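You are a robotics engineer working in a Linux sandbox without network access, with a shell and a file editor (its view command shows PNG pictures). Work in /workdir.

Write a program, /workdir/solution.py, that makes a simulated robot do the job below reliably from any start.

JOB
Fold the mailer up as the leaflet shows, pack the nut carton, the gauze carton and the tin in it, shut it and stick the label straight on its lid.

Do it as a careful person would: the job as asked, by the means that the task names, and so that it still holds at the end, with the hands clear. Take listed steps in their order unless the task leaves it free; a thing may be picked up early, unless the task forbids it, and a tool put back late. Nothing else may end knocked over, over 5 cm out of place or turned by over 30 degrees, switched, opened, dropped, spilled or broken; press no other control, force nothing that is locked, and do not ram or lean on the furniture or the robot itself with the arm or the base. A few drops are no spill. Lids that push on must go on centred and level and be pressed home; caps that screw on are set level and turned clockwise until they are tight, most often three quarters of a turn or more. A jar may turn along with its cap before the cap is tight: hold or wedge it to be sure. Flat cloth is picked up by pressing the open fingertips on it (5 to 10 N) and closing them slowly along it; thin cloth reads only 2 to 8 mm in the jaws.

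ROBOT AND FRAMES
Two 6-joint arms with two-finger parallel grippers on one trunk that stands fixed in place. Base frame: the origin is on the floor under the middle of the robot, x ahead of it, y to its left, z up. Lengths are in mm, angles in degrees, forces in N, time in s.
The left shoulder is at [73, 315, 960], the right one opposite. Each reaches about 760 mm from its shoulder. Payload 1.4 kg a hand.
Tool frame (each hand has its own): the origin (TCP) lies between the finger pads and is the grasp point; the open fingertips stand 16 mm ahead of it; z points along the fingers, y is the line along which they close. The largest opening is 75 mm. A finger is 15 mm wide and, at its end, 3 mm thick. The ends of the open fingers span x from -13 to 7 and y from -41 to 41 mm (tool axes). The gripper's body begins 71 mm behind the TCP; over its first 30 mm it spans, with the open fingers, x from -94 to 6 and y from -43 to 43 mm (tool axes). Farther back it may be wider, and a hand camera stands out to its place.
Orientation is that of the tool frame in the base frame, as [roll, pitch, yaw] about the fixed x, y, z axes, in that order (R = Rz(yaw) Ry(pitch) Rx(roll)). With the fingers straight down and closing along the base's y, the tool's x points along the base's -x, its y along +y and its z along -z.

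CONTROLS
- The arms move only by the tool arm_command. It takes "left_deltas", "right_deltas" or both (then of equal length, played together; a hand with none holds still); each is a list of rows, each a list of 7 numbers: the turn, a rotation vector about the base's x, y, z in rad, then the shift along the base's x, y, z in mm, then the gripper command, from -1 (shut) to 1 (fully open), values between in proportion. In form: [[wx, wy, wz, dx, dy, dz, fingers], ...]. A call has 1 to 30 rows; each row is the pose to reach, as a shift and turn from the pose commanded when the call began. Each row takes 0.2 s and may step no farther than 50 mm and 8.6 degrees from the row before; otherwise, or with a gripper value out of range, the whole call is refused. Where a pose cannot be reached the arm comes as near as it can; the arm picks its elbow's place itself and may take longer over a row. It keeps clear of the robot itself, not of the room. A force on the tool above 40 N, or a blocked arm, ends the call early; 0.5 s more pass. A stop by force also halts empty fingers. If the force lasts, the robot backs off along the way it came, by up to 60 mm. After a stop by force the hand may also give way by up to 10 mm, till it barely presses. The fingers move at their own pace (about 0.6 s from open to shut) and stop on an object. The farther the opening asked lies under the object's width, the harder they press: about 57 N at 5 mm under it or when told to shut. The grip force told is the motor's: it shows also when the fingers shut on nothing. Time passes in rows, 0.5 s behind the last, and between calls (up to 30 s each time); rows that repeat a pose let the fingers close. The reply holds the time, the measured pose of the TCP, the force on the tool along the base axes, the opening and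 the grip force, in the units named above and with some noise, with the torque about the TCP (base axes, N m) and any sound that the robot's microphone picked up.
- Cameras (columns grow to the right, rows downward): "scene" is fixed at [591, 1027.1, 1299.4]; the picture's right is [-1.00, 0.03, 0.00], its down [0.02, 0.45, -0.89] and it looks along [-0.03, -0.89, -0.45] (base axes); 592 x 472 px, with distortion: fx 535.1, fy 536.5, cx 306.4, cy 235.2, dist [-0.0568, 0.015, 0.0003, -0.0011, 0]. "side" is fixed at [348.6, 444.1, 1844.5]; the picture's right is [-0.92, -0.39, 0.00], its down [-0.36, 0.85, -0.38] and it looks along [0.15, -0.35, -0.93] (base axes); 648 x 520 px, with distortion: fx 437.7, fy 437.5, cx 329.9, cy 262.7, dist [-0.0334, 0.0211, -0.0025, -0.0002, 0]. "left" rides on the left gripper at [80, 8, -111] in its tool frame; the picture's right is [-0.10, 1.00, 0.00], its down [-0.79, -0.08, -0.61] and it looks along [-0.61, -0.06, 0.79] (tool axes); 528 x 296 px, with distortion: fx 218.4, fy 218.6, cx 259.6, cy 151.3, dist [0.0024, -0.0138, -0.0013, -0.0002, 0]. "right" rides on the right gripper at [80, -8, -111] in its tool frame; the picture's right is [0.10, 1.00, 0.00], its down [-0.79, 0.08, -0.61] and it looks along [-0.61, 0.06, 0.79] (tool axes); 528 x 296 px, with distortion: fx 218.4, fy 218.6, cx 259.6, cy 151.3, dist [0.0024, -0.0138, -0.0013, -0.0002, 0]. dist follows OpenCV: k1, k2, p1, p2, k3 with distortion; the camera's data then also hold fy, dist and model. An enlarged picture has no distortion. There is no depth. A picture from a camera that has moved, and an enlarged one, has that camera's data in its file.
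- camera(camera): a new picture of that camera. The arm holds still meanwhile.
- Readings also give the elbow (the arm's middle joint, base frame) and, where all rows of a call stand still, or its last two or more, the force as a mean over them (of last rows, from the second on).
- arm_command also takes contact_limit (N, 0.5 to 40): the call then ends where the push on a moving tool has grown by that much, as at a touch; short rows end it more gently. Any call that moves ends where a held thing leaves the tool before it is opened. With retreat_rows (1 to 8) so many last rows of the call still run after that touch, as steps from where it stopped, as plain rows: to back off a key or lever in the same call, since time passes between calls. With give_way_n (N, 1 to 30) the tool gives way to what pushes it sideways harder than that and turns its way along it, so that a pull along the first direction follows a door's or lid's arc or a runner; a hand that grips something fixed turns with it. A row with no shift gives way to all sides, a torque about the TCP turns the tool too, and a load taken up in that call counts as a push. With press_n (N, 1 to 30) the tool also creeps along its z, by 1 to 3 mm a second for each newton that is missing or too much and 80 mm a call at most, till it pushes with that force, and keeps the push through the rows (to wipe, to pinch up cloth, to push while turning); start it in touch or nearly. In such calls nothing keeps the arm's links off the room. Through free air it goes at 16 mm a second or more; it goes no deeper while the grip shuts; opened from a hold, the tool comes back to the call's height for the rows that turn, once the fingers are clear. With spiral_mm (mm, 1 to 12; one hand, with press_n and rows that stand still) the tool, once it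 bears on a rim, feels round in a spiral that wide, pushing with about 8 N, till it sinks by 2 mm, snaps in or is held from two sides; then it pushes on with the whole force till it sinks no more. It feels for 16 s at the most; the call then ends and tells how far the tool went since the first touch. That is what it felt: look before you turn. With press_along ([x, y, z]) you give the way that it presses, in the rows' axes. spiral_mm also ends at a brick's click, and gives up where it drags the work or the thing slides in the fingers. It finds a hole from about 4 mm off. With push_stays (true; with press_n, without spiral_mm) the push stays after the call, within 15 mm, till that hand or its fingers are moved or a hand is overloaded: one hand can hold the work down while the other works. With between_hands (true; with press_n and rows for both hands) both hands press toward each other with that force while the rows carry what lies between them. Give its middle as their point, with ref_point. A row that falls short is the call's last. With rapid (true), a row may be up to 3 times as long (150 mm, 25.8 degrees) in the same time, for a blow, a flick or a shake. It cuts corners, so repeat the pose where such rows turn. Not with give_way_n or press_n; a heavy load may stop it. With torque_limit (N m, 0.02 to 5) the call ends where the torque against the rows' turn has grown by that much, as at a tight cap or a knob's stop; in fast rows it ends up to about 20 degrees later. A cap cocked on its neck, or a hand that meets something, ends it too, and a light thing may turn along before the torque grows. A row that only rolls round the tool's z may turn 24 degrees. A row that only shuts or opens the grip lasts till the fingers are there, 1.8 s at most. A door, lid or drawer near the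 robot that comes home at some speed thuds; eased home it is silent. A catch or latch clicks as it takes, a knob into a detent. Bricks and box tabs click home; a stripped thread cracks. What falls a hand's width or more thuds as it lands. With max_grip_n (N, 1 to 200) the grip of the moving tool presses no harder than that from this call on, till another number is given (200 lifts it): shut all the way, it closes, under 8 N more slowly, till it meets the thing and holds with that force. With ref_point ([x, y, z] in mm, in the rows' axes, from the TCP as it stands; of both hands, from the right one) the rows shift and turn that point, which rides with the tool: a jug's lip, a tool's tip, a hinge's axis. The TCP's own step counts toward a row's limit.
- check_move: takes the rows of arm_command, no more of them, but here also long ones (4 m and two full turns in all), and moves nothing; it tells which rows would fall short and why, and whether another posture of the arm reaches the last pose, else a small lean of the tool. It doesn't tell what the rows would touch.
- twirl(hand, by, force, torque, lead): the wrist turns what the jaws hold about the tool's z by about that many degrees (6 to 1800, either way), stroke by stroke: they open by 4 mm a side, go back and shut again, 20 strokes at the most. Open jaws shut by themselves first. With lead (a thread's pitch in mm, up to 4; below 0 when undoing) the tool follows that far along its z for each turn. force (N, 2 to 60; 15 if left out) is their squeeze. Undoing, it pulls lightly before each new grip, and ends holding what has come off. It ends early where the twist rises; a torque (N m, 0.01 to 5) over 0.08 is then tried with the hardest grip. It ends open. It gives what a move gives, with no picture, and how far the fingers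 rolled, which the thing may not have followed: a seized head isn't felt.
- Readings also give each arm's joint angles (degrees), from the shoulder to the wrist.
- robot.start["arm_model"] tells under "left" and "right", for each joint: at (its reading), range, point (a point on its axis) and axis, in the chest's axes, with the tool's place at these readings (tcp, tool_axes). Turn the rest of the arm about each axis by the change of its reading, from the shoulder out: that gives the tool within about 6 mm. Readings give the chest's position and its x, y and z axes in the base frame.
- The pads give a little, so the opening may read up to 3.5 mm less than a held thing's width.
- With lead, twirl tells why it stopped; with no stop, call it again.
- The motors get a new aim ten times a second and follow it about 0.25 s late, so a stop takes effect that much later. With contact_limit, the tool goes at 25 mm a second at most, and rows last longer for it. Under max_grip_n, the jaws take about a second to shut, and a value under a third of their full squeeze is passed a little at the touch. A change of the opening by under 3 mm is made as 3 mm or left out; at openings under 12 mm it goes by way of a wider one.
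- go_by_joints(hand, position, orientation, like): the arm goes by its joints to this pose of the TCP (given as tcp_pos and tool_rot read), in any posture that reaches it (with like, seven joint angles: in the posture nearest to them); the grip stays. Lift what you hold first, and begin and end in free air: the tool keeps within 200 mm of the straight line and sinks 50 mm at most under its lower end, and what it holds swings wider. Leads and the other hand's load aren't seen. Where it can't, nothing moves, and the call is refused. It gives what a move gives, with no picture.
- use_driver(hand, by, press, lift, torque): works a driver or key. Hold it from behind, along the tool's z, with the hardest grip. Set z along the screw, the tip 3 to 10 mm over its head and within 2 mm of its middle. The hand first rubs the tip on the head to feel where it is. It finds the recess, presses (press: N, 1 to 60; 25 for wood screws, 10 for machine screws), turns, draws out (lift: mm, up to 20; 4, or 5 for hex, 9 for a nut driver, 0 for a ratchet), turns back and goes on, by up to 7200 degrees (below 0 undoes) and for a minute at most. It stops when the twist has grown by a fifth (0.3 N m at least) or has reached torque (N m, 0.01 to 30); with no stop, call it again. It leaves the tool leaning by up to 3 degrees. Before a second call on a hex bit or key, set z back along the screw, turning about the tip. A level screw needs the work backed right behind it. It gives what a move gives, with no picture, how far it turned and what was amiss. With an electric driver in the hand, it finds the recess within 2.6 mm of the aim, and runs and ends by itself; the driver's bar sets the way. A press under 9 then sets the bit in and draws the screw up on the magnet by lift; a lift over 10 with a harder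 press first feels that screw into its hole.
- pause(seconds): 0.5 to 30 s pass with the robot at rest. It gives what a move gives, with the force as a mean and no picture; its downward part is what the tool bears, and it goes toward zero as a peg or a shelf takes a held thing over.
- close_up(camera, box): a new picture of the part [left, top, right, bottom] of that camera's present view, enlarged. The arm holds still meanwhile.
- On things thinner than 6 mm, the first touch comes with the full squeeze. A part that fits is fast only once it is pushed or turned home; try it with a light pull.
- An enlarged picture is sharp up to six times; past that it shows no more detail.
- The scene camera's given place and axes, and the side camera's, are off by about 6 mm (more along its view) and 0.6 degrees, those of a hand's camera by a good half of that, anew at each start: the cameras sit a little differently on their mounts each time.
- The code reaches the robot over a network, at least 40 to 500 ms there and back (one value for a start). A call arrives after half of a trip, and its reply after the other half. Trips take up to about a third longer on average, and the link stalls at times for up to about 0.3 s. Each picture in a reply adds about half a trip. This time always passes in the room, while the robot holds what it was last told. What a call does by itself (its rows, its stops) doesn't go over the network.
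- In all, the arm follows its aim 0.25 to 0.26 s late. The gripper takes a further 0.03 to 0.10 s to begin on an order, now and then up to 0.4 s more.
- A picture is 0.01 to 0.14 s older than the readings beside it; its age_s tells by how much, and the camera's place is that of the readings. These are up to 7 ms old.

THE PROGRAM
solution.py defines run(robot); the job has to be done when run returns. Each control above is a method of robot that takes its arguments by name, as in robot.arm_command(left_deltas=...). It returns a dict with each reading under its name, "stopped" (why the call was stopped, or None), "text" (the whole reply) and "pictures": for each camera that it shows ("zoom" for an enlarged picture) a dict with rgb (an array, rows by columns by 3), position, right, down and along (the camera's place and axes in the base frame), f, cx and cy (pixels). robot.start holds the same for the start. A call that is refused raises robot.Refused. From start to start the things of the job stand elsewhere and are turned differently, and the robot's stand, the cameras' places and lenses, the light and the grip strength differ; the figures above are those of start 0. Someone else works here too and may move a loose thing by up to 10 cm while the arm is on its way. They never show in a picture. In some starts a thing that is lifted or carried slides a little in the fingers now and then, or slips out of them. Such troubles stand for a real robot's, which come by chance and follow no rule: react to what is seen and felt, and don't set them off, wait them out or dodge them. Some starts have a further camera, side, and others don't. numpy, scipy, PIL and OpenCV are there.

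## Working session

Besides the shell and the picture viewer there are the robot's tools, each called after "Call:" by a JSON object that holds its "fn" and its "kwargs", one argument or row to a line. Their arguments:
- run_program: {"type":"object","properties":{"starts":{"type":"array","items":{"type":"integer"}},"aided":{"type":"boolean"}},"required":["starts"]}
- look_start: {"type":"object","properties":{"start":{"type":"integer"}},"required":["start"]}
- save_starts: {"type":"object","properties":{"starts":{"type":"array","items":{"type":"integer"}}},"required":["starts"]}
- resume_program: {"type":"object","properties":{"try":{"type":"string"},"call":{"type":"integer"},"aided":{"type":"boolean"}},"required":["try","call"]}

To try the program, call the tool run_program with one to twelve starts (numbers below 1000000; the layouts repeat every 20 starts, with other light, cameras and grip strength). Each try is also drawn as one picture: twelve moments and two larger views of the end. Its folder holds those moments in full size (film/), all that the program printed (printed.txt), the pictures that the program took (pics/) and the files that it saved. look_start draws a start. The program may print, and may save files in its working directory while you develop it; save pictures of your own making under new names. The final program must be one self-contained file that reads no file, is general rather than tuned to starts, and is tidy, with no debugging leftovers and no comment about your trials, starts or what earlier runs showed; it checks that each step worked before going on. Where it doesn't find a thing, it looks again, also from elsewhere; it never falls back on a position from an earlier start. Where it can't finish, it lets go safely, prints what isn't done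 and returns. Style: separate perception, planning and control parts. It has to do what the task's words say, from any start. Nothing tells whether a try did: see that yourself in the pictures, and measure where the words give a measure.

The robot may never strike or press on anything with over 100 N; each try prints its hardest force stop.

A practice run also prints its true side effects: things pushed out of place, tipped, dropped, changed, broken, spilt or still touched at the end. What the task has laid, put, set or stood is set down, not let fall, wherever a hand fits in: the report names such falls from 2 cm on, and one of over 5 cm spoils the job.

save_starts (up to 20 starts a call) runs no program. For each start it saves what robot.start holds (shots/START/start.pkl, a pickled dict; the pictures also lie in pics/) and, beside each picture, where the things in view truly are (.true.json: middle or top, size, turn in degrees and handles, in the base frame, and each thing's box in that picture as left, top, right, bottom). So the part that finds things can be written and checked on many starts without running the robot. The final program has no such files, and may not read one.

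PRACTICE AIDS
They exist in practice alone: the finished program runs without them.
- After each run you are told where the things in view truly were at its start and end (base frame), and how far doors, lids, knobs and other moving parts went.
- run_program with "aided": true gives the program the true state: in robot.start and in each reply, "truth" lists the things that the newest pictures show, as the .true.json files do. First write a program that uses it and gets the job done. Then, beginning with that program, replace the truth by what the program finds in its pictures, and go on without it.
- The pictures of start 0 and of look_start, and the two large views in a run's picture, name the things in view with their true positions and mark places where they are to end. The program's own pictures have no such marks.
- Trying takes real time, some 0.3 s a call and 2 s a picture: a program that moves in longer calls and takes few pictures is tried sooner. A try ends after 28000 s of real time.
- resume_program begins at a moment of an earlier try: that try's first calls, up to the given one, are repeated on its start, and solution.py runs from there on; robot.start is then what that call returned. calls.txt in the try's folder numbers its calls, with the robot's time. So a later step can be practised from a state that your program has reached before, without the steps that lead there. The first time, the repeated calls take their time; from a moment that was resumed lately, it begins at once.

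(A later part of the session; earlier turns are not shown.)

```bash
cd /workdir && rm src/exp.py && python3 - <<'E'
import re
p='src/world.py';s=open(p).read()
s=s.replace("""        x, y, z, rx, ry, yaw = self.x[:6]
        return flat_frame(x, y, yaw, TABLE + z) @ small_move([rx, ry, 0, 0, 0, 0])
""","""        x, y, z, _, roll, yaw = self.x[:6]
        return flat_frame(x, y, yaw, TABLE + z) @ small_move([0, roll, 0, 0, 0, 0])
""")
s=s.replace("return dict(zip(CREASES, self.x[self.at['folds']]))","return {name: self.x[index] for name, index in ANGLES.items()}")
s=s.replace("self._forget(6 + CREASES.index(crease), angle, spread)","self._forget(ANGLES[crease], angle, spread)")
s=s.replace("i = 6 + CREASES.index(crease)","i = ANGLES[crease]")
s=s.replace("""for crease in CREASES])


class World""","""for crease in CREASES])
ANGLES = {'tilt': 3, **{name: 6 + i for i, name in enumerate(CREASES)}}


class World""")
s=s.replace("""        columns = [pull, turn @ frames['base'][:3, :2], turn[:, 2:]]
""","""        pivot, axis = crease_line(frames, 'back')
        columns = [pull, -np.cross(points - pivot, pull) @ axis[:, None] * degree, turn @ self.ground[:3, 1:3]]
""").replace("turn = np.cross(points - frames['base'][:3, 3], pull) * degree","turn = np.cross(points - self.base[:3, 3], pull) * degree")
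open(p,'w').write(s)
p='src/model.py';s=open(p).read()
s=s.replace('''to where they are."""
    frames = {'base': base}
    for name in CREASES:
        parent, point, out = PANELS[name][:3]
        R = rot((out[1], -out[0], 0), folds.get(name, 0.0))
        pivot = vec(*point, CARD / 2)
        frames[name] = frames[parent] @ frame(R, pivot - R @ pivot)
''','''to where they are. Beside the creases'
    angles, folds may hold the tilt by which the whole mailer has rocked back on its back crease."""
    frames = {'base': base @ about(vec(*PANELS['back'][1], CARD / 2), (-1, 0, 0), folds.get('tilt', 0.0))}
    for name in CREASES:
        parent, point, out = PANELS[name][:3]
        frames[name] = frames[parent] @ about(vec(*point, CARD / 2), (out[1], -out[0], 0), folds.get(name, 0.0))
''')
open(p,'w').write(s)
p='src/geo.py';s=open(p).read()
s=s.replace('''def inverse(T):''','''def about(pivot, axis, degrees):
    R = rot(axis, degrees)
    return frame(R, pivot - R @ pivot)


def inverse(T):''')
open(p,'w').write(s)

p='src/plan.py';s=open(p).read()
a=s.index('def prying');b=s.index('def behind')
s=s[:a]+'''def prying(world, creases, panel, edge, inward, force, angle, depth, aligned=False):
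    """One finger's pad bears on the cut edge of a flat panel and carries it up by friction. Once the panel is steep
    enough the finger slides down behind it, so that the panel ends between the open fingers."""
    def at(a):
        F = world.panels(**dict.fromkeys(creases, a))[panel]
        return apply(F, (*edge, 0)), F[:3, :3] @ unit((*inward, 0))
    now = world.folds[creases[0]]
    arc = [(a, *at(a)) for a in [now, *(a for a in (5, 12, 20, 30, 40, 50) if now + 3 < a < angle - 3), angle]]
    _, start, ahead = arc[0]

    def path(R, follow):
        pad = vec(*foremost(R, -UP, PRY_GAP)[:1], np.sign(-R[:, 1] @ ahead) * PRY_GAP / 2, 15)
        goals = [Goal(placed(R, start - back * ahead + up * UP, pad), PRY_GAP) for back, up in ((12, 35), (9, 10), (7, 0))]
        end = facing(R[:, 2] - (R[:, 2] @ face) * face, np.sign(R[:, 1] @ face) * face) if aligned else \\
            rot(np.cross(UP, ahead), follow) @ R
        for a, p, way in arc:
            late = np.clip((a - 35) / (angle - 35), 0, 1)
            turned = blend(frame(R), frame(end), (a - now) / (angle - now))[:3, :3]
            goals.append(Goal(placed(turned, p, pad - late * depth * UP), PRY_GAP,
                              force * np.clip((55 - a) / 30, 0, 1) * way - UP * (a == now), dict.fromkeys(creases, a)))
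        return goals
    face = np.cross(arc[-1][2], np.cross(UP, ahead))
    turns = fan(facing(0.25 * ahead - UP, ahead), (-5, 0, 5), range(-40, 41, 8), weights=(8, 2, 0))
    return [(cost + abs(follow) / 40, R, follow) for cost, R in turns for follow in ([0] if aligned else (0, -15, 15))], path


def carrying(world, pose, panel, states):
    """The poses of a tool that grips a panel while the mailer goes through these states, from the first on."""
    frames = [world.panels(**folds)[panel] for folds in states]
    return [F @ inverse(frames[0]) @ pose for F in frames]


'''+s[b:]
s=s.replace("DRAG_PRESS = 4.0","DRAG_PRESS, PRY_GAP = 4.0, 40.0")
open(p,'w').write(s)

p='src/dev.py';s=open(p).read()
s=s.replace("""    def see(s,views):
        r,w=s.rig,s.world;m=r.truth['mailer']
        r.record(views,'look');r.say('look',[])
        w.x[[0,1,5]]=m['centre'][0]+s.off[0],m['centre'][1]+s.off[1],m['yaw'];w.may_have_slid(1,1)
        for k,v in r.fresh.items(): w.expect(k,v,1)
""","""    def see(s,views):
        r,w=s.rig,s.world;r.wait(.5);got=dict(r.fresh)
        for n in ('lid','outerL','outerR','front'):
            if len(got)<16 and any(k not in got for k in carried_by(n)+['back']*(n=='lid')):
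                c=apply(w.panels()[n],PANEL_POINTS[n].mean(0));r.picture('side',[c+25,c-25]);r.wait(.5);got.update(r.fresh)
        DevRig.fresh=got;m=r.truth['mailer']
        r.record(views,'look');r.say('look'+''.join(' ?'+k for k in CREASES if k not in got),[])
        d=54.1*(1-np.cos(np.radians(m['tilt'])))*rot(UP,m['yaw'])[:2,1]
        w.x[[0,1,5]]=*(m['centre'][:2]+s.off-d),m['yaw'];w.may_have_slid(1,1)
        for k,v in dict(got,tilt=m['tilt']).items(): w.expect(k,v,1)
""")
open(p,'w').write(s)
E
cat > /tmp/e.py <<'E'
@guarded
def run(robot):
    w,r=restore(robot,CK);j=DevJob(r);j.table_edge=245
    j.planner.things['feeder']=apply(flat_frame(522,-309,-72),filled(_block(-60,60,-85,60,0,76),12))
    A=62;hand,other='left','right'
    work,hold=j.pair(hand,*prying(w,('tilt','back'),'front',(-22,-123.9),(.08,1),7,A,25,True),[(0,-5,80),(.5,15,85)],20)
    j.hold(other,hold);j.travel(hand,work[0]);r.move({hand:work[1:2]},speed=10);r.move({hand:work[2:3]},speed=2)
    for g in work[3:]:
        r.move({hand:[g],other:[Goal(hold[-1].pose,0,hold[-1].push-0.6*g.push*(1,1,0))]},speed=3);j.trace('pry',hand)
    r.snap()
    P=work[-1].pose;F=w.panels(tilt=A,back=A)['front']
    P=frame(p=(PRY_GAP/2-1.5)*-F[:3,2])@P
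    r.move({hand:[Goal(P,4),Goal(P,0)]},speed=4,dwell=3,max_grip_n=40);j.trace('grip',hand);print(r.opening(hand));r.wait(6)
    j.let_go(other,hold);w.expect('tilt',A);w.expect('back',A);j.travel(other,j.lookout(other));r.snap()
    states=[dict(tilt=a,back=max(a,30),front=A-a) for a in np.linspace(A,0,6)]
    for Q,s in list(zip(carrying(w,P,'front',states),states))[1:]:
        r.move({hand:[Goal(Q,0,-3*UP)]},speed=5);j.trace('set',hand)
    r.wait(6);r.snap()
    g=lambda a: apply(w.panels(tilt=0,front=a)['front'],(0,-112,1.5))
    Q=frame(p=g(30)-g(A))@Q
    r.move({hand:[Goal(Q,28)]},speed=3);j.trace('open',hand)
    r.move({hand:[Goal(Q,40),Goal(frame(p=-50*Q[:3,2])@Q,40)]},speed=8);j.trace('out',hand)
    w.expect('tilt',0);w.expect('back',30);w.expect('front',30)
    j.look();r.snap();r.checkpoint('started')
E
./mk.sh 021 placed < /tmp/e.py && ./fk.sh
```

```text
resume 021_start1 call ['84', '154.2'] 154.2
  why left z [-0.4  0.4 -0.8] x [-0.9 -0.1  0.4] [joint,self,room,arms] [10.  8. -1.  8.] at [ 9  2 10  2] of 11 q [ 60.2  47.5  69.5  73.1 123.1 -24.5]
  why left z [-0.4  0.4 -0.8] x [-0.9 -0.1  0.4] [joint,self,room,arms] [12.  8. -1.  8.] at [ 9  2 10  2] of 11 q [ 60.4  46.7  71.   71.7 123.7 -24.4]
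  why left z [ 0.2  0.3 -0.9] x [-1.   0.1 -0.1] [joint,self,room,arms] [49. 14. -1. 14.] at [ 2  0 10  0] of 11 q [ 63.2  31.2 122.3   9.7 102.1 -33.2]
  why left z [-0.4  0.4 -0.8] x [-0.9 -0.1  0.4] [joint,self,room,arms] [10.  8. -1.  8.] at [ 9  2 10  2] of 11 q [ 60.2  47.5  69.5  73.1 123.1 -24.5]
  why left z [-0.4  0.4 -0.8] x [-0.9 -0.1  0.4] [joint,self,room,arms] [12.  8. -1.  8.] at [ 9  2 10  2] of 11 q [ 60.4  46.7  71.   71.7 123.7 -24.4]
  why left z [ 0.2  0.3 -0.9] x [-1.   0.1 -0.1] [joint,self,room,arms] [49. 14. -1. 14.] at [ 2  0 10  0] of 11 q [ 63.2  31.2 122.3   9.7 102.1 -33.2]
  why left z [ 0.4  0.3 -0.9] x [-0.9  0.2 -0.4] [joint,self,room,arms] [34. 10. -1.  4.] at [ 2  2 10 10] of 11 q [ 58.2  24.2 138.  -12.4  90.6 -39.3]
  why left z [ 0.6  0.2 -0.8] x [-0.8  0.2 -0.5] [joint,self,room,arms] [27. 12. -1.  2.] at [ 1  2 10 10] of 11 q [ 55.2  20.3 144.7 -21.3  83.7 -41.5]
  why left z [ 0.7  0.2 -0.7] x [-0.7  0.3 -0.6] [joint,self,room,arms] [21. 10. -1.  3.] at [ 1  2 10 10] of 11 q [ 51.3  21.  150.3 -33.1  75.9 -43.5]
EXC Failed('no room for both hands') [('run', 1357), ('pair', 1311), ('pair', 1206)]
calls 0 sim 0 cpu 4.158651828765869
```

```bash
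cd /workdir && sed -i 's/7,A,25,True/7,A,20,True/' /tmp/e.py && ./mk.sh 021 placed < /tmp/e.py && ./fk.sh | tail -5
```

```text
resume 021_start1 call ['84', '154.2'] 154.2
plan 2s work z [ 0.   0.2 -1. ] x [-1.   0.1  0. ] hold [-9. 79.  5.] z [-0.5 -0.3 -0.8] x [-0.9  0.1  0.5]
0.0
calls 26 sim 89.70000000000002 cpu 3.5104875564575195
```

Call:
{"fn": "resume_program", "kwargs": {
  "try": "021_start1",
  "call": 84,
  "aided": true
}}

```text
start 1: the program ran to its end; ended at 207 s after 19 calls; force stops 0; side effects: none; picture: runs/023_start1/film.png
truly, at the start (base frame, mm): mailer middle [404.0, -60.0, 741.0], turned -97.0 degrees; nut carton middle [609.0, 330.0, 758.0], turned 74.0 degrees; mailer inside top [408.0, -60.0, 743.0], turned -97.0 degrees; gauze carton middle [537.0, 351.0, 758.0], turned 74.0 degrees; tin middle [462.0, 372.0, 758.0], turned 74.0 degrees; label middle [484.0, -322.0, 815.0], turned -72.0 degrees; mailer right inner wall middle [379.0, -259.0, 741.0], turned to 0.0 degrees (shut 90.0, open 0.0); mailer right wall top middle [384.0, -222.0, 741.0], turned to 0.0 degrees (shut 90.0, open 0.0); label feeder middle [522.0, -309.0, 777.0], turned -72.0 degrees; mailer right outer wall middle [388.0, -183.0, 741.0], turned to -0.0 degrees (shut 90.0, open 0.0); mailer right front ear middle [303.0, -157.0, 741.0], turned to -0.0 degrees (shut 90.0, open 0.0); mailer right back ear middle [478.0, -179.0, 741.0], turned to 0.0 degrees (shut 90.0, open 0.0); order parts board middle [537.0, 351.0, 745.0], turned 74.0 degrees; mailer right lid wing middle [567.0, -184.0, 741.0], turned to 0.0 degrees (shut 90.0, open 0.0); mailer front wall middle [315.0, -49.0, 741.0], turned to 0.0 degrees (shut 90.0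, open 0.0)
truly, at the end (base frame, mm): mailer middle [383.0, -1.0, 742.0], turned -88.0 degrees; nut carton middle [609.0, 330.0, 758.0], turned 74.0 degrees; mailer inside top [387.0, -1.0, 743.0], turned -88.0 degrees; gauze carton middle [537.0, 351.0, 758.0], turned 74.0 degrees; tin middle [462.0, 372.0, 758.0], turned 74.0 degrees; label middle [484.0, -322.0, 815.0], turned -72.0 degrees; mailer front wall middle [294.0, -3.0, 742.0], turned to -0.3 degrees (shut 90.0, open 0.0); mailer left front ear middle [292.0, 106.0, 742.0], turned to -0.1 degrees (shut 90.0, open 0.0); mailer left outer wall middle [380.0, 123.0, 742.0], turned to 0.1 degrees (shut 90.0, open 0.0); mailer right front ear middle [298.0, -112.0, 742.0], turned to -0.1 degrees (shut 90.0, open 0.0); mailer back wall middle [473.0, 2.0, 741.0], turned to 0.1 degrees (shut 90.0, open 0.0); mailer right outer wall middle [386.0, -125.0, 742.0], turned to 0.1 degrees (shut 90.0, open 0.0); mailer left wall top middle [378.0, 162.0, 742.0], turned to 0.0 degrees (shut 90.0, open 0.0); mailer left back ear middle [468.0, 111.0, 742.0], turned to 0.0 degrees (shut 90.0, open 0.0); mailer right wall top middle [388.0, -164.0, 742.0], turned to 0.0 degrees (shut 90.0, open 0.0); mailer right inner wall middle [389.0, -202.0, 742.0], turned to -0.0 degrees (shut 90.0, open 0.0)
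truly, parts that move: mailer right inner wall turns from 90 (shut) to 0 (open) degrees: 0 at the start, 0 to 0 on the way, -0 at the end; mailer right wall top turns from 90 (shut) to 0 (open) degrees: 0 at the start, 0 to 0 on the way, 0 at the end; mailer right outer wall turns from 90 (shut) to 0 (open) degrees: -0 at the start, -0 to 1.5 on the way, 0.1 at the end; mailer right front ear turns from 90 (shut) to 0 (open) degrees: -0 at the start, -0.1 to -0 on the way, -0.1 at the end; mailer right back ear turns from 90 (shut) to 0 (open) degrees: 0 at the start, 0 to 0 on the way, 0 at the end; mailer right lid wing turns from 90 (shut) to 0 (open) degrees: 0 at the start, 0 to 0 on the way, 0 at the end; mailer front wall turns from 90 (shut) to 0 (open) degrees: 0 at the start, -0.3 to 4.6 on the way, -0.3 at the end; mailer left front ear turns from 90 (shut) to 0 (open) degrees: 0 at the start, -0.1 to 0 on the way, -0.1 at the end
plan 2s work z [ 0.   0.2 -1. ] x [-1.   0.1  0. ] hold [-9. 79.  5.] z [-0.5 -0.3 -0.8] x [-0.9  0.1  0.5]
pry l[-18.8 -123.1 0.4] e[-3.3 -2. -1.9] F[-4. -9. 3.] M[-2. -5. 2.] 1 0
pry l[-19.4 -122.2 11.7] e[-2.7 -2.4 2.3] F[2. -3. -3.] M[-2. -5. 4.] 1 3 B=3
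pry l[-19.6 -119.6 33.2] e[-2.5 -1.9 2.3] F[-1. -6. -3.] M[-2. -4. 10.] 1 9 B=9 F=5
pry l[-12.9 -85.6 65.9] e[-9.2 -29.3 -6.5] F[-0. -0. -2.] M[-2. -5. 2.] 1 0
pry l[-14.8 -81.6 89.8] e[-7.3 -20.4 -2.2] F[0. -0. -3.] M[-2. -5. 2.] 1 0
pry l[-18.7 -73.6 108.8] e[-3.3 -9.4 0.9] F[0. -0. -2.] M[-2. -5. 2.] 1 0
   ! left hand out of reach, approached as far as the arm can: row 9 (row 9: the arm would meet the other arm; short by 15.0 mm and 3.0 degrees)
pry l[-19.7 -62.4 120.3] e[0. 0. 0.] F[-0. -1. -2.] M[-2. -5. 2.] 1 0
   ! left hand out of reach, approached as far as the arm can: row 1 (row 1: the arm would meet the other arm; short by 7.0 mm and 1.0 degrees)
   ! right hand out of reach, approached as far as the arm can: row 1 (row 1: the arm would meet the other arm; short by 17.0 mm and 2.0 degrees)
pry l[-20. -62.6 120.3] e[0. 0. 0.] F[-1. -1. -1.] M[-2. -5. 2.] 1 0
   ! left hand out of reach, approached as far as the arm can: row 1 (row 1: the arm would meet the other arm; short by 8.0 mm and 1.0 degrees)
grip l[-18.7 -44.2 129.2] e[0. 0. 0.] F[-1. -0. -2.] M[-2. -5. 2.] 1 0
35.0
   ! right hand out of reach, approached as far as the arm can: row 1 (row 1: the arm would meet the other arm; short by 17.0 mm and 4.0 degrees)
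   ! right hand out of reach, approached as far as the arm can: row 28 (row 28: the arm would meet the other arm; short by 6.0 mm and 1.0 degrees)
EXC Failed('the right hand was stopped on its way') [('run', 1365), ('travel', 1163)]
```

```bash
cd /workdir && cat > /tmp/e.py <<'E'
@guarded
def run(robot):
    w,r=restore(robot,CK);j=DevJob(r);j.table_edge=245
    hand,other='left','right';G=w.ground;Gi=inverse(G)
    work,hold=j.pair(hand,*prying(w,('tilt','back'),'front',(-22,-123.9),(.08,1),7,40,20),[(0,-5,80),(.5,15,85)],20)
    j.hold(other,hold);j.travel(hand,work[0]);ahead=G[:3,1]
    for t,N,down,fol in ((14,4,1,0),(0,4,1,0),(0,4,4,0),(-6,4,1,0),(-6,4,1,1),(-3,4,5,0),(25,4,4,0),(0,2.5,4,0),(0,6,4,0)):
        R=aim(np.tan(np.radians(t))*ahead-UP,-G[:3,0]);pad=vec(1.5,np.sign(-R[:,1]@ahead)*20,16)
        def P(a,back=0,up=0):
            F=w.panels(tilt=a,back=a)['front'];return placed(rot(np.cross(UP,ahead),fol*a)@R,apply(F,(-22,-123.9-back,up)),pad),F[:3,1]
        r.move({hand:[Goal(P(0,12,25)[0],40),Goal(P(0,9,8)[0])]},speed=10);r.move({hand:[Goal(P(0,7,-1)[0]),Goal(P(0,3,0)[0],40,-down*UP),Goal(P(0)[0],40,N*ahead-down*UP)]},speed=2)
        out=f't{t} N{N} d{down} f{fol}:'
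        for a in (0,3,6,9,12,14,16,18,20,23,26):
            if a: Q,way=P(a);r.move({hand:[Goal(Q,40,N*way)]},speed=3)
            B,Fa=r.fresh['back'],r.fresh['front'];p=apply(inverse(w.panels(tilt=B,back=B,front=Fa)['front'])@r.tool(hand),pad)
            if p[2]>8: break
            out+=f' {B:.1f}/{Fa:.1f}({p[2]:.1f})'
        print(out)
        if p[2]<8: break
        r.move({hand:[Goal(P(a,0,10)[0]),Goal(P(0,12,40)[0])]},speed=10)
E
./mk.sh 021 placed < /tmp/e.py
```

```text
resume 021_start1 call ['84', '154.2'] 154.2
```

Call:
{"fn": "resume_program", "kwargs": {
  "try": "021_start1",
  "call": 84,
  "aided": true
}}

```text
start 1: the program ran to its end; ended at 197 s after 23 calls; force stops 0; side effects: parcel back is still touched; picture: runs/024_start1/film.png
truly, at the start (base frame, mm): mailer middle [404.0, -60.0, 741.0], turned -97.0 degrees; nut carton middle [609.0, 330.0, 758.0], turned 74.0 degrees; mailer inside top [408.0, -60.0, 743.0], turned -97.0 degrees; gauze carton middle [537.0, 351.0, 758.0], turned 74.0 degrees; tin middle [462.0, 372.0, 758.0], turned 74.0 degrees; label middle [484.0, -322.0, 815.0], turned -72.0 degrees; mailer right inner wall middle [379.0, -259.0, 741.0], turned to 0.0 degrees (shut 90.0, open 0.0); mailer right wall top middle [384.0, -222.0, 741.0], turned to 0.0 degrees (shut 90.0, open 0.0); label feeder middle [522.0, -309.0, 777.0], turned -72.0 degrees; mailer right outer wall middle [388.0, -183.0, 741.0], turned to -0.0 degrees (shut 90.0, open 0.0); mailer right front ear middle [303.0, -157.0, 741.0], turned to -0.0 degrees (shut 90.0, open 0.0); mailer right back ear middle [478.0, -179.0, 741.0], turned to 0.0 degrees (shut 90.0, open 0.0); order parts board middle [537.0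, 351.0, 745.0], turned 74.0 degrees; mailer right lid wing middle [567.0, -184.0, 741.0], turned to 0.0 degrees (shut 90.0, open 0.0); mailer front wall middle [315.0, -49.0, 741.0], turned to 0.0 degrees (shut 90.0, open 0.0)
truly, at the end (base frame, mm): mailer middle [383.0, -1.0, 742.0], turned -88.0 degrees; nut carton middle [609.0, 330.0, 758.0], turned 74.0 degrees; mailer inside top [387.0, -1.0, 743.0], turned -88.0 degrees; gauze carton middle [537.0, 351.0, 758.0], turned 74.0 degrees; tin middle [462.0, 372.0, 758.0], turned 74.0 degrees; label middle [484.0, -322.0, 815.0], turned -72.0 degrees; mailer back wall middle [473.0, 1.0, 741.0], turned to -0.0 degrees (shut 90.0, open 0.0); mailer front wall middle [294.0, -4.0, 742.0], turned to -0.0 degrees (shut 90.0, open 0.0); mailer right back ear middle [474.0, -107.0, 742.0], turned to 0.0 degrees (shut 90.0, open 0.0); mailer lid middle [561.0, 4.0, 741.0], turned to 0.0 degrees (shut 90.0, open 0.0); mailer left front ear middle [292.0, 105.0, 742.0], turned to 0.0 degrees (shut 90.0, open 0.0); mailer right lid wing middle [563.0, -99.0, 742.0], turned to 0.0 degrees (shut 90.0, open 0.0); mailer right front ear middle [298.0, -112.0, 742.0], turned to 0.0 degrees (shut 90.0, open 0.0); mailer left back ear middle [468.0, 110.0, 742.0], turned to 0.0 degrees (shut 90.0, open 0.0); mailer right outer wall middle [387.0, -125.0, 742.0], turned to 0.1 degrees (shut 90.0, open 0.0); mailer left outer wall middle [380.0, 123.0, 742.0], turned to 0.1 degrees (shut 90.0, open 0.0)
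truly, parts that move: mailer right inner wall turns from 90 (shut) to 0 (open) degrees: 0 at the start, 0 to 0 on the way, 0 at the end; mailer right wall top turns from 90 (shut) to 0 (open) degrees: 0 at the start, 0 to 0 on the way, 0 at the end; mailer right outer wall turns from 90 (shut) to 0 (open) degrees: -0 at the start, -0 to 1.6 on the way, 0.1 at the end; mailer right front ear turns from 90 (shut) to 0 (open) degrees: -0 at the start, -0 to -0 on the way, 0 at the end; mailer right back ear turns from 90 (shut) to 0 (open) degrees: 0 at the start, 0 to 0 on the way, 0 at the end; mailer right lid wing turns from 90 (shut) to 0 (open) degrees: 0 at the start, 0 to 0 on the way, 0 at the end; mailer front wall turns from 90 (shut) to 0 (open) degrees: 0 at the start, 0 to 4.1 on the way, -0 at the end; mailer left front ear turns from 90 (shut) to 0 (open) degrees: 0 at the start, 0 to 0 on the way, 0 at the end
plan 1s work z [ 0.   0.2 -1. ] x [-1.   0.1  0. ] hold [11. 84.  5.] z [-0.3 -0.3 -0.9] x [-1.   0.   0.3]
t14 N4 d1 f0: -0.0/-0.0(0.9) 1.9/0.6(1.2) 4.3/1.7(1.4) 6.7/3.0(1.4) 9.0/4.1(1.8)
   ! left hand out of reach, approached as far as the arm can: row 4 (row 4: the arm would meet the other arm; short by 4.0 mm and 0.0 degrees)
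   ! left hand out of reach, approached as far as the arm can: row 1 (row 1: the arm would meet the other arm; short by 17.0 mm and 2.0 degrees)
   ! left hand out of reach, approached as far as the arm can: row 1 (row 1: the arm would meet the other arm; short by 10.0 mm and 1.0 degrees)
   ! left hand out of reach, approached as far as the arm can: row 1 (row 1: the arm would meet the other arm; short by 18.0 mm and 2.0 degrees)
   ! left hand out of reach, approached as far as the arm can: row 1 (row 1: the arm would meet the other arm; short by 18.0 mm and 2.0 degrees)
   ! left hand out of reach, approached as far as the arm can: row 1 (row 1: the arm would meet the other arm; short by 17.0 mm and 2.0 degrees)
   ! left hand out of reach, approached as far as the arm can: row 1 (row 1: the arm would meet the other arm; short by 17.0 mm and 2.0 degrees)
   ! left hand out of reach, approached as far as the arm can: row 1 (row 1: the arm would meet the other arm; short by 18.0 mm and 2.0 degrees)
   ! left hand out of reach, approached as far as the arm can: row 1 (row 1: the arm would meet the other arm; short by 18.0 mm and 2.0 degrees)
   ! left hand out of reach, approached as far as the arm can: row 1 (row 1: the arm would meet the other arm; short by 17.0 mm and 2.0 degrees)
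t0 N4 d1 f0: -0.0/-0.0(2.8) -0.0/-0.0(7.6) -0.0/-0.0(7.7) -0.0/-0.0(7.5) -0.0/-0.0(7.5) -0.0/-0.0(7.5) -0.0/-0.0(7.5) -0.0/-0.0(7.5) -0.0/-0.0(7.5) -0.0/-0.0(7.5) -0.0/-0.0(7.5)
```

```bash
cd /workdir && cat > /tmp/a.py <<'E'
from lib import *
from scipy.spatial import cKDTree
def load(f):
    o=[];f=open(f,'rb')
    while 1:
        try:o.append(pickle.load(f))
        except EOFError: return o
for run in ('023','024'):
    L=load(f'runs/{run}_start1/log.pkl')
    L=[l for l in L if len(l)==2][-1]
    C={}
    for h in HANDS:
        fr=link_frames(h,L[h][1]);print(h,L[h][0],L[h][1],[F[:3,3] for F in fr[2:]])
        C[h]=[apply(fr[6],filled(s,8)) for s in hand_solids(h,0)]+[apply(fr[k],filled(s,12)) for k,s in ARM_SOLIDS]
    D=np.array([[cKDTree(a).query(b)[0].min() for b in C['right']] for a in C['left']]);print(D.min(),np.unravel_index(D.argmin(),D.shape))
E
PYTHONPATH=. python3 /tmp/a.py; ls runs/024_start1/film; tail -n +96 runs/024_start1/calls.txt | cut -c1-250 | head -4
```

```text
00_153s.png
01_153s.png
02_161s.png
03_161s.png
04_170s.png
05_170s.png
06_179s.png
07_179s.png
08_189s.png
09_189s.png
10_197s.png
11_197s.png
96 184.5 s arm_command
97 187.4 s arm_command
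98 188.8 s arm_command
99 189.7 s arm_commandTraceback (most recent call last):
  File "/tmp/a.py", line 1, in <module>
    from lib import *
  File "/workdir/lib.py", line 4, in <module>
    import cv2
ModuleNotFoundError: No module named 'cv2'
```

View /workdir/runs/024_start1/film.png

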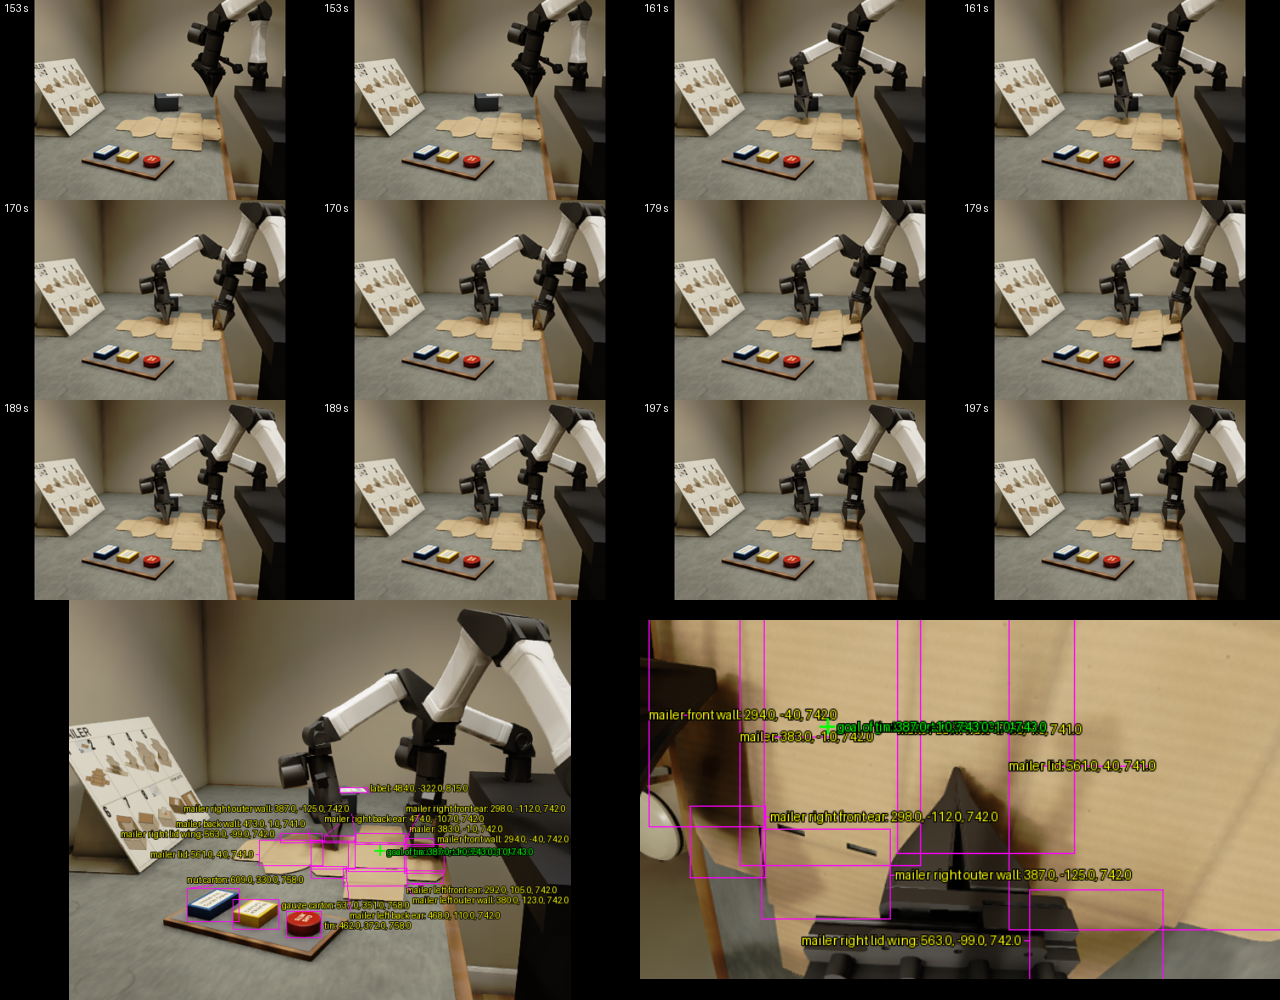

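```bash
cd /workdir && python3 - < /tmp/a.py
```

```text
left [ 56.9  24.3 101.4  39.8 109.5 -34.9] [ 55.8  25.7  99.3  41.2 110.4 -36.3] [array([ 135.7,  188.7, 1197.8]), array([ 267.9,   -5.7, 1106.2]), array([ 277.7,  -20.2, 1034.3]), array([ 277.7,  -20.2, 1034.3]), array([346.1,  25.7, 883.3])]
right [ 22.2  69.3  58.3  59.2  58.9 109.6] [ 22.7  76.7  61.8  58.2  71.9 110.4] [array([ 315.5, -193.2, 1020.9]), array([ 506.9, -113.2,  877.4]), array([ 487.4, -121.4,  806.5]), array([ 487.4, -121.4,  806.5]), array([427.5, -47.8, 663. ])]
26.986562979556048 (np.int64(15), np.int64(14))
left [ 54.6  41.9  98.4  38.3  91.2 -30.4] [ 54.5  39.8  97.3  38.3  91.7 -30.4] [array([ 169.9,  146.1, 1162.7]), array([ 292.3,  -25.3, 1023.8]), array([295.6, -30. , 950. ]), array([295.6, -30. , 950. ]), array([303.3,   6. , 781.9])]
right [ 23.   71.2  49.7  68.7  69.4 109.2] [ 23.5  79.2  52.7  67.5  80.  110.8] [array([ 316.2, -188.6, 1009.3]), array([520.2, -99.9, 890.4]), array([ 497.6, -109.7,  820.6]), array([ 497.6, -109.7,  820.6]), array([435.7, -61. , 667.6])]
15.091312546741387 (np.int64(15), np.int64(14))
```

```bash
cd /workdir && python3 - <<'E'
p='src/plan.py';s=open(p).read()
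a=s.index('    def arm_cloud');b=s.index('    def room')
s=s[:a]+'''    def commanded(self, hand, q, push):
        """The joint angles that the robot is told, and checks for collisions with itself."""
        return q - self.world.x[self.world.at[hand]][:6] + (strain(hand, q, push) if push is not None and push.any() else 0)

    def arm_cloud(self, hand, pose, gap, push=None):
        points, q = hand_shape(hand, round(gap)).points, joints_for(hand, pose)
        if q is None:
            return apply(pose, points)
        parts = []
        for frames in link_frames(hand, q), link_frames(hand, self.commanded(hand, q, push)):
            parts += [apply(frames[6], points)] + [apply(frames[link], shape.points) for link, shape in ARM_SHAPES]
        return thinned(np.vstack(parts), 12)

    def swept(self, hand, goals):
        return thinned(np.vstack([self.arm_cloud(hand, g.pose, g.gap, g.push) for g in goals]), 12)

'''+s[b:]
s=s.replace("""        q = q - self.world.x[self.world.at[hand]][:6]
        both = np.array([q, q if push is None or not push.any() else q + strain(hand, q, push)])
""","""        both = np.array([self.commanded(hand, q, None), self.commanded(hand, q, push)])
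""")
s=s.replace("""        left = min(left, shape.distances(frames[6], arms).min() - 22)
        near = np.vstack([arms, room[::4]])
        for link, part in ARM_SHAPES:
            left = min(left, part.distances(frames[link], near if link > 1 else own[:len(shape.points)])[0] - 15)
        return left
""","""        for link, part in ARM_SHAPES:
            left = min(left, part.distances(frames[link], room[::4] if link > 1 else own[:len(shape.points)])[0] - 15)
        return min(left, elbow_room(shape, frames, arms))
""")
s=s.replace("""class Planner:""","""def elbow_room(shape, frames, arms):
    return min(shape.distances(frames[6], arms).min() - 20,
               *(part.distances(frames[link], arms)[0] - 15 for link, part in ARM_SHAPES[1:]))


class Planner:""")
s=s.replace("""rooms[key], arms)
                tight""","""rooms[key], arms)
                if goal.push.any():
                    told = link_frames(hand, self.commanded(hand, q, goal.push))
                    left = min(left, elbow_room(hand_shape(hand, round(goal.gap)), told, arms))
                tight""")
open(p,'w').write(s)
p='src/job.py';s=open(p).read()
s=s.replace("self.rig.tool(other), self.rig.gap[other])","self.rig.tool(other), self.rig.gap[other], self.rig.push[other])")
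open(p,'w').write(s)
p='src/dev.py';s=open(p).read()
s=s.replace("print('   !',l[:200])","print('   !',l.replace('approached as far as the arm can','')[:130]);DevRig.ncall+=1;assert s.ncall<6,'too many warnings'")
open(p,'w').write(s)
E
sed -i 's/-22,-123.9/-50,-123.9/g; s/(14,4,1,0),//; s/(0,-5,80),(.5,15,85)/(0,10,85)/' /tmp/e.py; ./mk.sh 021 placed < /tmp/e.py
```

```text
resume 021_start1 call ['84', '154.2'] 154.2
```

Call:
{"fn": "resume_program", "kwargs": {
  "try": "021_start1",
  "call": 84,
  "aided": true
}}

```text
start 1: the program ran to its end; ended at 233 s after 35 calls; force stops 0; side effects: parcel back is still touched; picture: runs/025_start1/film.png
truly, at the start (base frame, mm): mailer middle [404.0, -60.0, 741.0], turned -97.0 degrees; nut carton middle [609.0, 330.0, 758.0], turned 74.0 degrees; mailer inside top [408.0, -60.0, 743.0], turned -97.0 degrees; gauze carton middle [537.0, 351.0, 758.0], turned 74.0 degrees; tin middle [462.0, 372.0, 758.0], turned 74.0 degrees; label middle [484.0, -322.0, 815.0], turned -72.0 degrees; mailer right inner wall middle [379.0, -259.0, 741.0], turned to 0.0 degrees (shut 90.0, open 0.0); mailer right wall top middle [384.0, -222.0, 741.0], turned to 0.0 degrees (shut 90.0, open 0.0); label feeder middle [522.0, -309.0, 777.0], turned -72.0 degrees; mailer right outer wall middle [388.0, -183.0, 741.0], turned to -0.0 degrees (shut 90.0, open 0.0); mailer right front ear middle [303.0, -157.0, 741.0], turned to -0.0 degrees (shut 90.0, open 0.0); mailer right back ear middle [478.0, -179.0, 741.0], turned to 0.0 degrees (shut 90.0, open 0.0); order parts board middle [537.0, 351.0, 745.0], turned 74.0 degrees; mailer right lid wing middle [567.0, -184.0, 741.0], turned to 0.0 degrees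 (shut 90.0, open 0.0); mailer front wall middle [315.0, -49.0, 741.0], turned to 0.0 degrees (shut 90.0, open 0.0)
truly, at the end (base frame, mm): mailer middle [383.0, -1.0, 742.0], turned -88.0 degrees; nut carton middle [609.0, 330.0, 758.0], turned 74.0 degrees; mailer inside top [387.0, -1.0, 743.0], turned -88.0 degrees; gauze carton middle [537.0, 351.0, 758.0], turned 74.0 degrees; tin middle [462.0, 372.0, 758.0], turned 74.0 degrees; label middle [484.0, -322.0, 815.0], turned -72.0 degrees; mailer back wall middle [473.0, 1.0, 741.0], turned to -0.0 degrees (shut 90.0, open 0.0); mailer front wall middle [294.0, -3.0, 742.0], turned to -0.0 degrees (shut 90.0, open 0.0); mailer left front ear middle [292.0, 105.0, 742.0], turned to 0.0 degrees (shut 90.0, open 0.0); mailer right back ear middle [474.0, -107.0, 742.0], turned to 0.0 degrees (shut 90.0, open 0.0); mailer lid middle [561.0, 4.0, 741.0], turned to 0.0 degrees (shut 90.0, open 0.0); mailer right lid wing middle [563.0, -99.0, 742.0], turned to 0.0 degrees (shut 90.0, open 0.0); mailer left back ear middle [468.0, 110.0, 742.0], turned to 0.0 degrees (shut 90.0, open 0.0); mailer right outer wall middle [387.0, -125.0, 742.0], turned to 0.0 degrees (shut 90.0, open 0.0); mailer left outer wall middle [380.0, 123.0, 742.0], turned to 0.0 degrees (shut 90.0, open 0.0); mailer left lid wing middle [557.0, 107.0, 742.0], turned to 0.0 degrees (shut 90.0, open 0.0)
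truly, parts that move: mailer right inner wall turns from 90 (shut) to 0 (open) degrees: 0 at the start, 0 to 0 on the way, 0 at the end; mailer right wall top turns from 90 (shut) to 0 (open) degrees: 0 at the start, 0 to 0 on the way, 0 at the end; mailer right outer wall turns from 90 (shut) to 0 (open) degrees: -0 at the start, -0 to -0 on the way, 0 at the end; mailer right front ear turns from 90 (shut) to 0 (open) degrees: -0 at the start, -0 to -0 on the way, 0 at the end; mailer right back ear turns from 90 (shut) to 0 (open) degrees: 0 at the start, 0 to 0 on the way, 0 at the end; mailer right lid wing turns from 90 (shut) to 0 (open) degrees: 0 at the start, 0 to 0 on the way, 0 at the end; mailer front wall turns from 90 (shut) to 0 (open) degrees: 0 at the start, 0 to 0 on the way, -0 at the end; mailer left front ear turns from 90 (shut) to 0 (open) degrees: 0 at the start, 0 to 0 on the way, 0 at the end
plan 0s work z [ 0.   0.2 -1. ] x [-1.   0.1  0. ] hold [ 9. 85.  4.] z [-0.5  0.  -0.9] x [ 0. -1. -0.]
t0 N4 d1 f0: -0.0/-0.0(2.2)
t0 N4 d4 f0: -0.0/-0.0(3.4)
t-6 N4 d1 f0: -0.0/-0.0(7.0)
t-6 N4 d1 f1: -0.0/-0.0(7.9)
t-3 N4 d5 f0: -0.0/-0.0(4.9)
t25 N4 d4 f0: -0.0/0.0(1.1)
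t0 N2.5 d4 f0: -0.0/-0.0(2.7)
t0 N6 d4 f0: -0.0/-0.0(2.1)
```

```bash
cd /workdir && cat > /tmp/e.py <<'E'
@guarded
def run(robot):
    w,r=restore(robot,CK);j=DevJob(r);j.table_edge=245
    hand,other='left','right';G=w.ground;Gi=inverse(G)
    work,hold=j.pair(hand,*prying(w,('tilt','back'),'front',(-50,-123.9),(.08,1),7,40,20),[(0,10,85)],20)
    j.hold(other,hold);j.travel(hand,work[0]);ahead=G[:3,1];N=3
    V=[(40,14,0,0),(60,6,0,0),(60,6,20,0),(60,6,-20,0),(40,14,20,0),(40,14,-20,0),(40,14,35,0),(40,25,20,0),(40,25,-20,0),(0,0,0,0),(0,8,0,0),(0,8,20,0),(0,8,-20,0),(0,15,20,0),(0,5,0,90),(0,15,0,90),(0,8,0,45)]
    for gap,t,sw,tw in V:
        R=aim(np.tan(np.radians(t))*ahead-UP,-G[:3,0])@rot((0,1,0),sw)@rot(UP,tw)
        if joints_for(hand,placed(R,apply(G,(-50,-124,0))))[5].__abs__()>112: print('skip',tw);continue
        pad=vec(foremost(R,-UP)[0],np.sign(-R[:,1]@ahead)*gap/2,16) if gap else foremost(R,ahead-UP)
        def P(a,back=0,up=0):
            F=w.panels(tilt=a,back=a)['front'];return placed(R,apply(F,(-50,-123.9-back,up)),pad),F[:3,1]
        r.move({hand:[Goal(P(0,12,25)[0],gap),Goal(P(0,9,8)[0])]},speed=10);r.move({hand:[Goal(P(0,7,-1)[0]),Goal(P(0,3,0)[0],gap,-2*UP),Goal(P(0)[0],gap,N*ahead-2*UP)]},speed=2)
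        out=f'{gap} t{t} s{sw} w{tw}:'
        for a in (0,4,7,10,12,14,16,18,20,23,26):
            if a: Q,way=P(a);r.move({hand:[Goal(Q,gap,N*way)]},speed=3)
            B,Fa=r.fresh['back'],r.fresh['front'];p=apply(inverse(w.panels(tilt=B,back=B,front=Fa)['front'])@r.tool(hand),pad)
            if p[2]>7: break
            out+=f' {B:.0f}({p[2]:.1f})'
            if B>12.5: r.move({hand:[Goal(P(0)[0],gap,N*ahead),Goal(P(0,10,3)[0])]},speed=5);out+=' OK';break
        print(out)
        r.move({hand:[Goal(P(a,6,10)[0]),Goal(P(0,12,40)[0])]},speed=10)
E
./mk.sh 021 placed < /tmp/e.py
```

```text
resume 021_start1 call ['84', '154.2'] 154.2
```

Call:
{"fn": "resume_program", "kwargs": {
  "try": "021_start1",
  "call": 84,
  "aided": true
}}

```text
start 1: the program ran to its end; ended at 208 s after 28 calls; force stops 0; side effects: parcel front is still touched; parcel back is still touched; picture: runs/026_start1/film.png
truly, at the start (base frame, mm): mailer middle [404.0, -60.0, 741.0], turned -97.0 degrees; nut carton middle [609.0, 330.0, 758.0], turned 74.0 degrees; mailer inside top [408.0, -60.0, 743.0], turned -97.0 degrees; gauze carton middle [537.0, 351.0, 758.0], turned 74.0 degrees; tin middle [462.0, 372.0, 758.0], turned 74.0 degrees; label middle [484.0, -322.0, 815.0], turned -72.0 degrees; mailer right inner wall middle [379.0, -259.0, 741.0], turned to 0.0 degrees (shut 90.0, open 0.0); mailer right wall top middle [384.0, -222.0, 741.0], turned to 0.0 degrees (shut 90.0, open 0.0); label feeder middle [522.0, -309.0, 777.0], turned -72.0 degrees; mailer right outer wall middle [388.0, -183.0, 741.0], turned to -0.0 degrees (shut 90.0, open 0.0); mailer right front ear middle [303.0, -157.0, 741.0], turned to -0.0 degrees (shut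 90.0, open 0.0); mailer right back ear middle [478.0, -179.0, 741.0], turned to 0.0 degrees (shut 90.0, open 0.0); order parts board middle [537.0, 351.0, 745.0], turned 74.0 degrees; mailer right lid wing middle [567.0, -184.0, 741.0], turned to 0.0 degrees (shut 90.0, open 0.0); mailer front wall middle [315.0, -49.0, 741.0], turned to 0.0 degrees (shut 90.0, open 0.0)
truly, at the end (base frame, mm): mailer middle [383.0, -1.0, 745.0], turned -88.0 degrees; nut carton middle [609.0, 330.0, 758.0], turned 74.0 degrees; mailer inside top [387.0, -1.0, 746.0], turned -88.0 degrees; gauze carton middle [537.0, 351.0, 758.0], turned 74.0 degrees; tin middle [462.0, 372.0, 758.0], turned 74.0 degrees; label middle [484.0, -322.0, 815.0], turned -72.0 degrees; mailer back wall middle [473.0, 1.0, 741.0], turned to 3.2 degrees (shut 90.0, open 0.0); mailer front wall middle [294.0, -3.0, 750.0], turned to 1.1 degrees (shut 90.0, open 0.0); mailer left front ear middle [292.0, 105.0, 750.0], turned to -0.0 degrees (shut 90.0, open 0.0); mailer right back ear middle [474.0, -108.0, 742.0], turned to 0.0 degrees (shut 90.0, open 0.0); mailer lid middle [561.0, 4.0, 742.0], turned to 0.0 degrees (shut 90.0, open 0.0); mailer right lid wing middle [563.0, -99.0, 742.0], turned to 0.0 degrees (shut 90.0, open 0.0); mailer left outer wall middle [380.0, 123.0, 745.0], turned to 0.5 degrees (shut 90.0, open 0.0); mailer left back ear middle [468.0, 110.0, 742.0], turned to 0.0 degrees (shut 90.0, open 0.0); mailer right outer wall middle [387.0, -125.0, 745.0], turned to 0.6 degrees (shut 90.0, open 0.0); mailer left lid wing middle [557.0, 107.0, 742.0], turned to 0.0 degrees (shut 90.0, open 0.0)
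truly, parts that move: mailer right inner wall turns from 90 (shut) to 0 (open) degrees: 0 at the start, 0 to 0 on the way, 0 at the end; mailer right wall top turns from 90 (shut) to 0 (open) degrees: 0 at the start, 0 to 0 on the way, 0 at the end; mailer right outer wall turns from 90 (shut) to 0 (open) degrees: -0 at the start, -0 to 1.7 on the way, 0.6 at the end; mailer right front ear turns from 90 (shut) to 0 (open) degrees: -0 at the start, -0 to -0 on the way, 0 at the end; mailer right back ear turns from 90 (shut) to 0 (open) degrees: 0 at the start, 0 to 0 on the way, 0 at the end; mailer right lid wing turns from 90 (shut) to 0 (open) degrees: 0 at the start, 0 to 0 on the way, 0 at the end; mailer front wall turns from 90 (shut) to 0 (open) degrees: 0 at the start, 0 to 4 on the way, 1.1 at the end; mailer left front ear turns from 90 (shut) to 0 (open) degrees: 0 at the start, 0 to 0 on the way, -0 at the end
plan 0s work z [ 0.   0.2 -1. ] x [-1.   0.1  0. ] hold [ 9. 85.  4.] z [-0.5  0.  -0.9] x [ 0. -1. -0.]
40 t14 s0 w0: -0(0.7) 3(0.6) 6(0.7) 8(0.7) 10(0.9)
60 t6 s0 w0: 0(-0.0) 3(-0.5) 6(-0.4) 8(-0.1) 10(0.2)
   ! left hand out of reach, : row 3 (row 3: the arm would meet the other arm; short by 7.0 mm and 1.0 degrees)
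   ! left hand out of reach, : row 1 (row 1: the arm would meet the other arm; short by 18.0 mm and 3.0 degrees)
   ! left hand out of reach, : row 1 (row 1: the arm would meet the other arm; short by 16.0 mm and 2.0 degrees)
   ! left hand out of reach, : row 1 (row 1: the arm would meet the other arm; short by 16.0 mm and 2.0 degrees)
   ! left hand out of reach, : row 1 (row 1: the arm would meet the other arm; short by 16.0 mm and 2.0 degrees)
   ! left hand out of reach, : row 1 (row 1: the arm would meet the other arm; short by 16.0 mm and 2.0 degrees)
EXC AssertionError('too many warnings') [('run', 1379), ('move', 1092), ('_send', 1074), ('after_call', 1270)]
```

```bash
cd /workdir && python3 - <<'E'
s=open('/tmp/e.py').read()
import re
s=re.sub(r"V=\[.*\n","V=[(60,6,0,0,1.5),(60,6,-20,0,1.5),(40,14,0,0,1.5),(40,14,-20,0,1.5),(40,25,-20,0,1.5),(0,3,-5,0,1.5),(0,10,0,0,1.5),(0,8,-20,0,1.5),(0,8,-10,-45,1.5),(0,8,-10,45,1.5),(60,6,-10,0,3),(60,6,-10,0,5),(60,6,-10,0,7),(60,6,-10,0,9)]\n",s)
s=s.replace("for gap,t,sw,tw in V","for gap,t,sw,tw,N in V").replace("w{tw}:","w{tw} N{N}:").replace("(0,4,7,10,12,14,16,18,20,23,26)","(0,4,6,8,10,12,14,16,18,20,23,26,30,35)").replace("B>12.5","B>26").replace("{B:.0f}({p[2]:.1f})","{B:.0f}/{Fa:.1f}({p[2]:.1f})")
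s=s.replace("print(out)","print(out,'|',B,p)")
open('/tmp/e.py','w').write(s)
E
./mk.sh 021 placed < /tmp/e.py
```

```text
resume 021_start1 call ['84', '154.2'] 154.2
```

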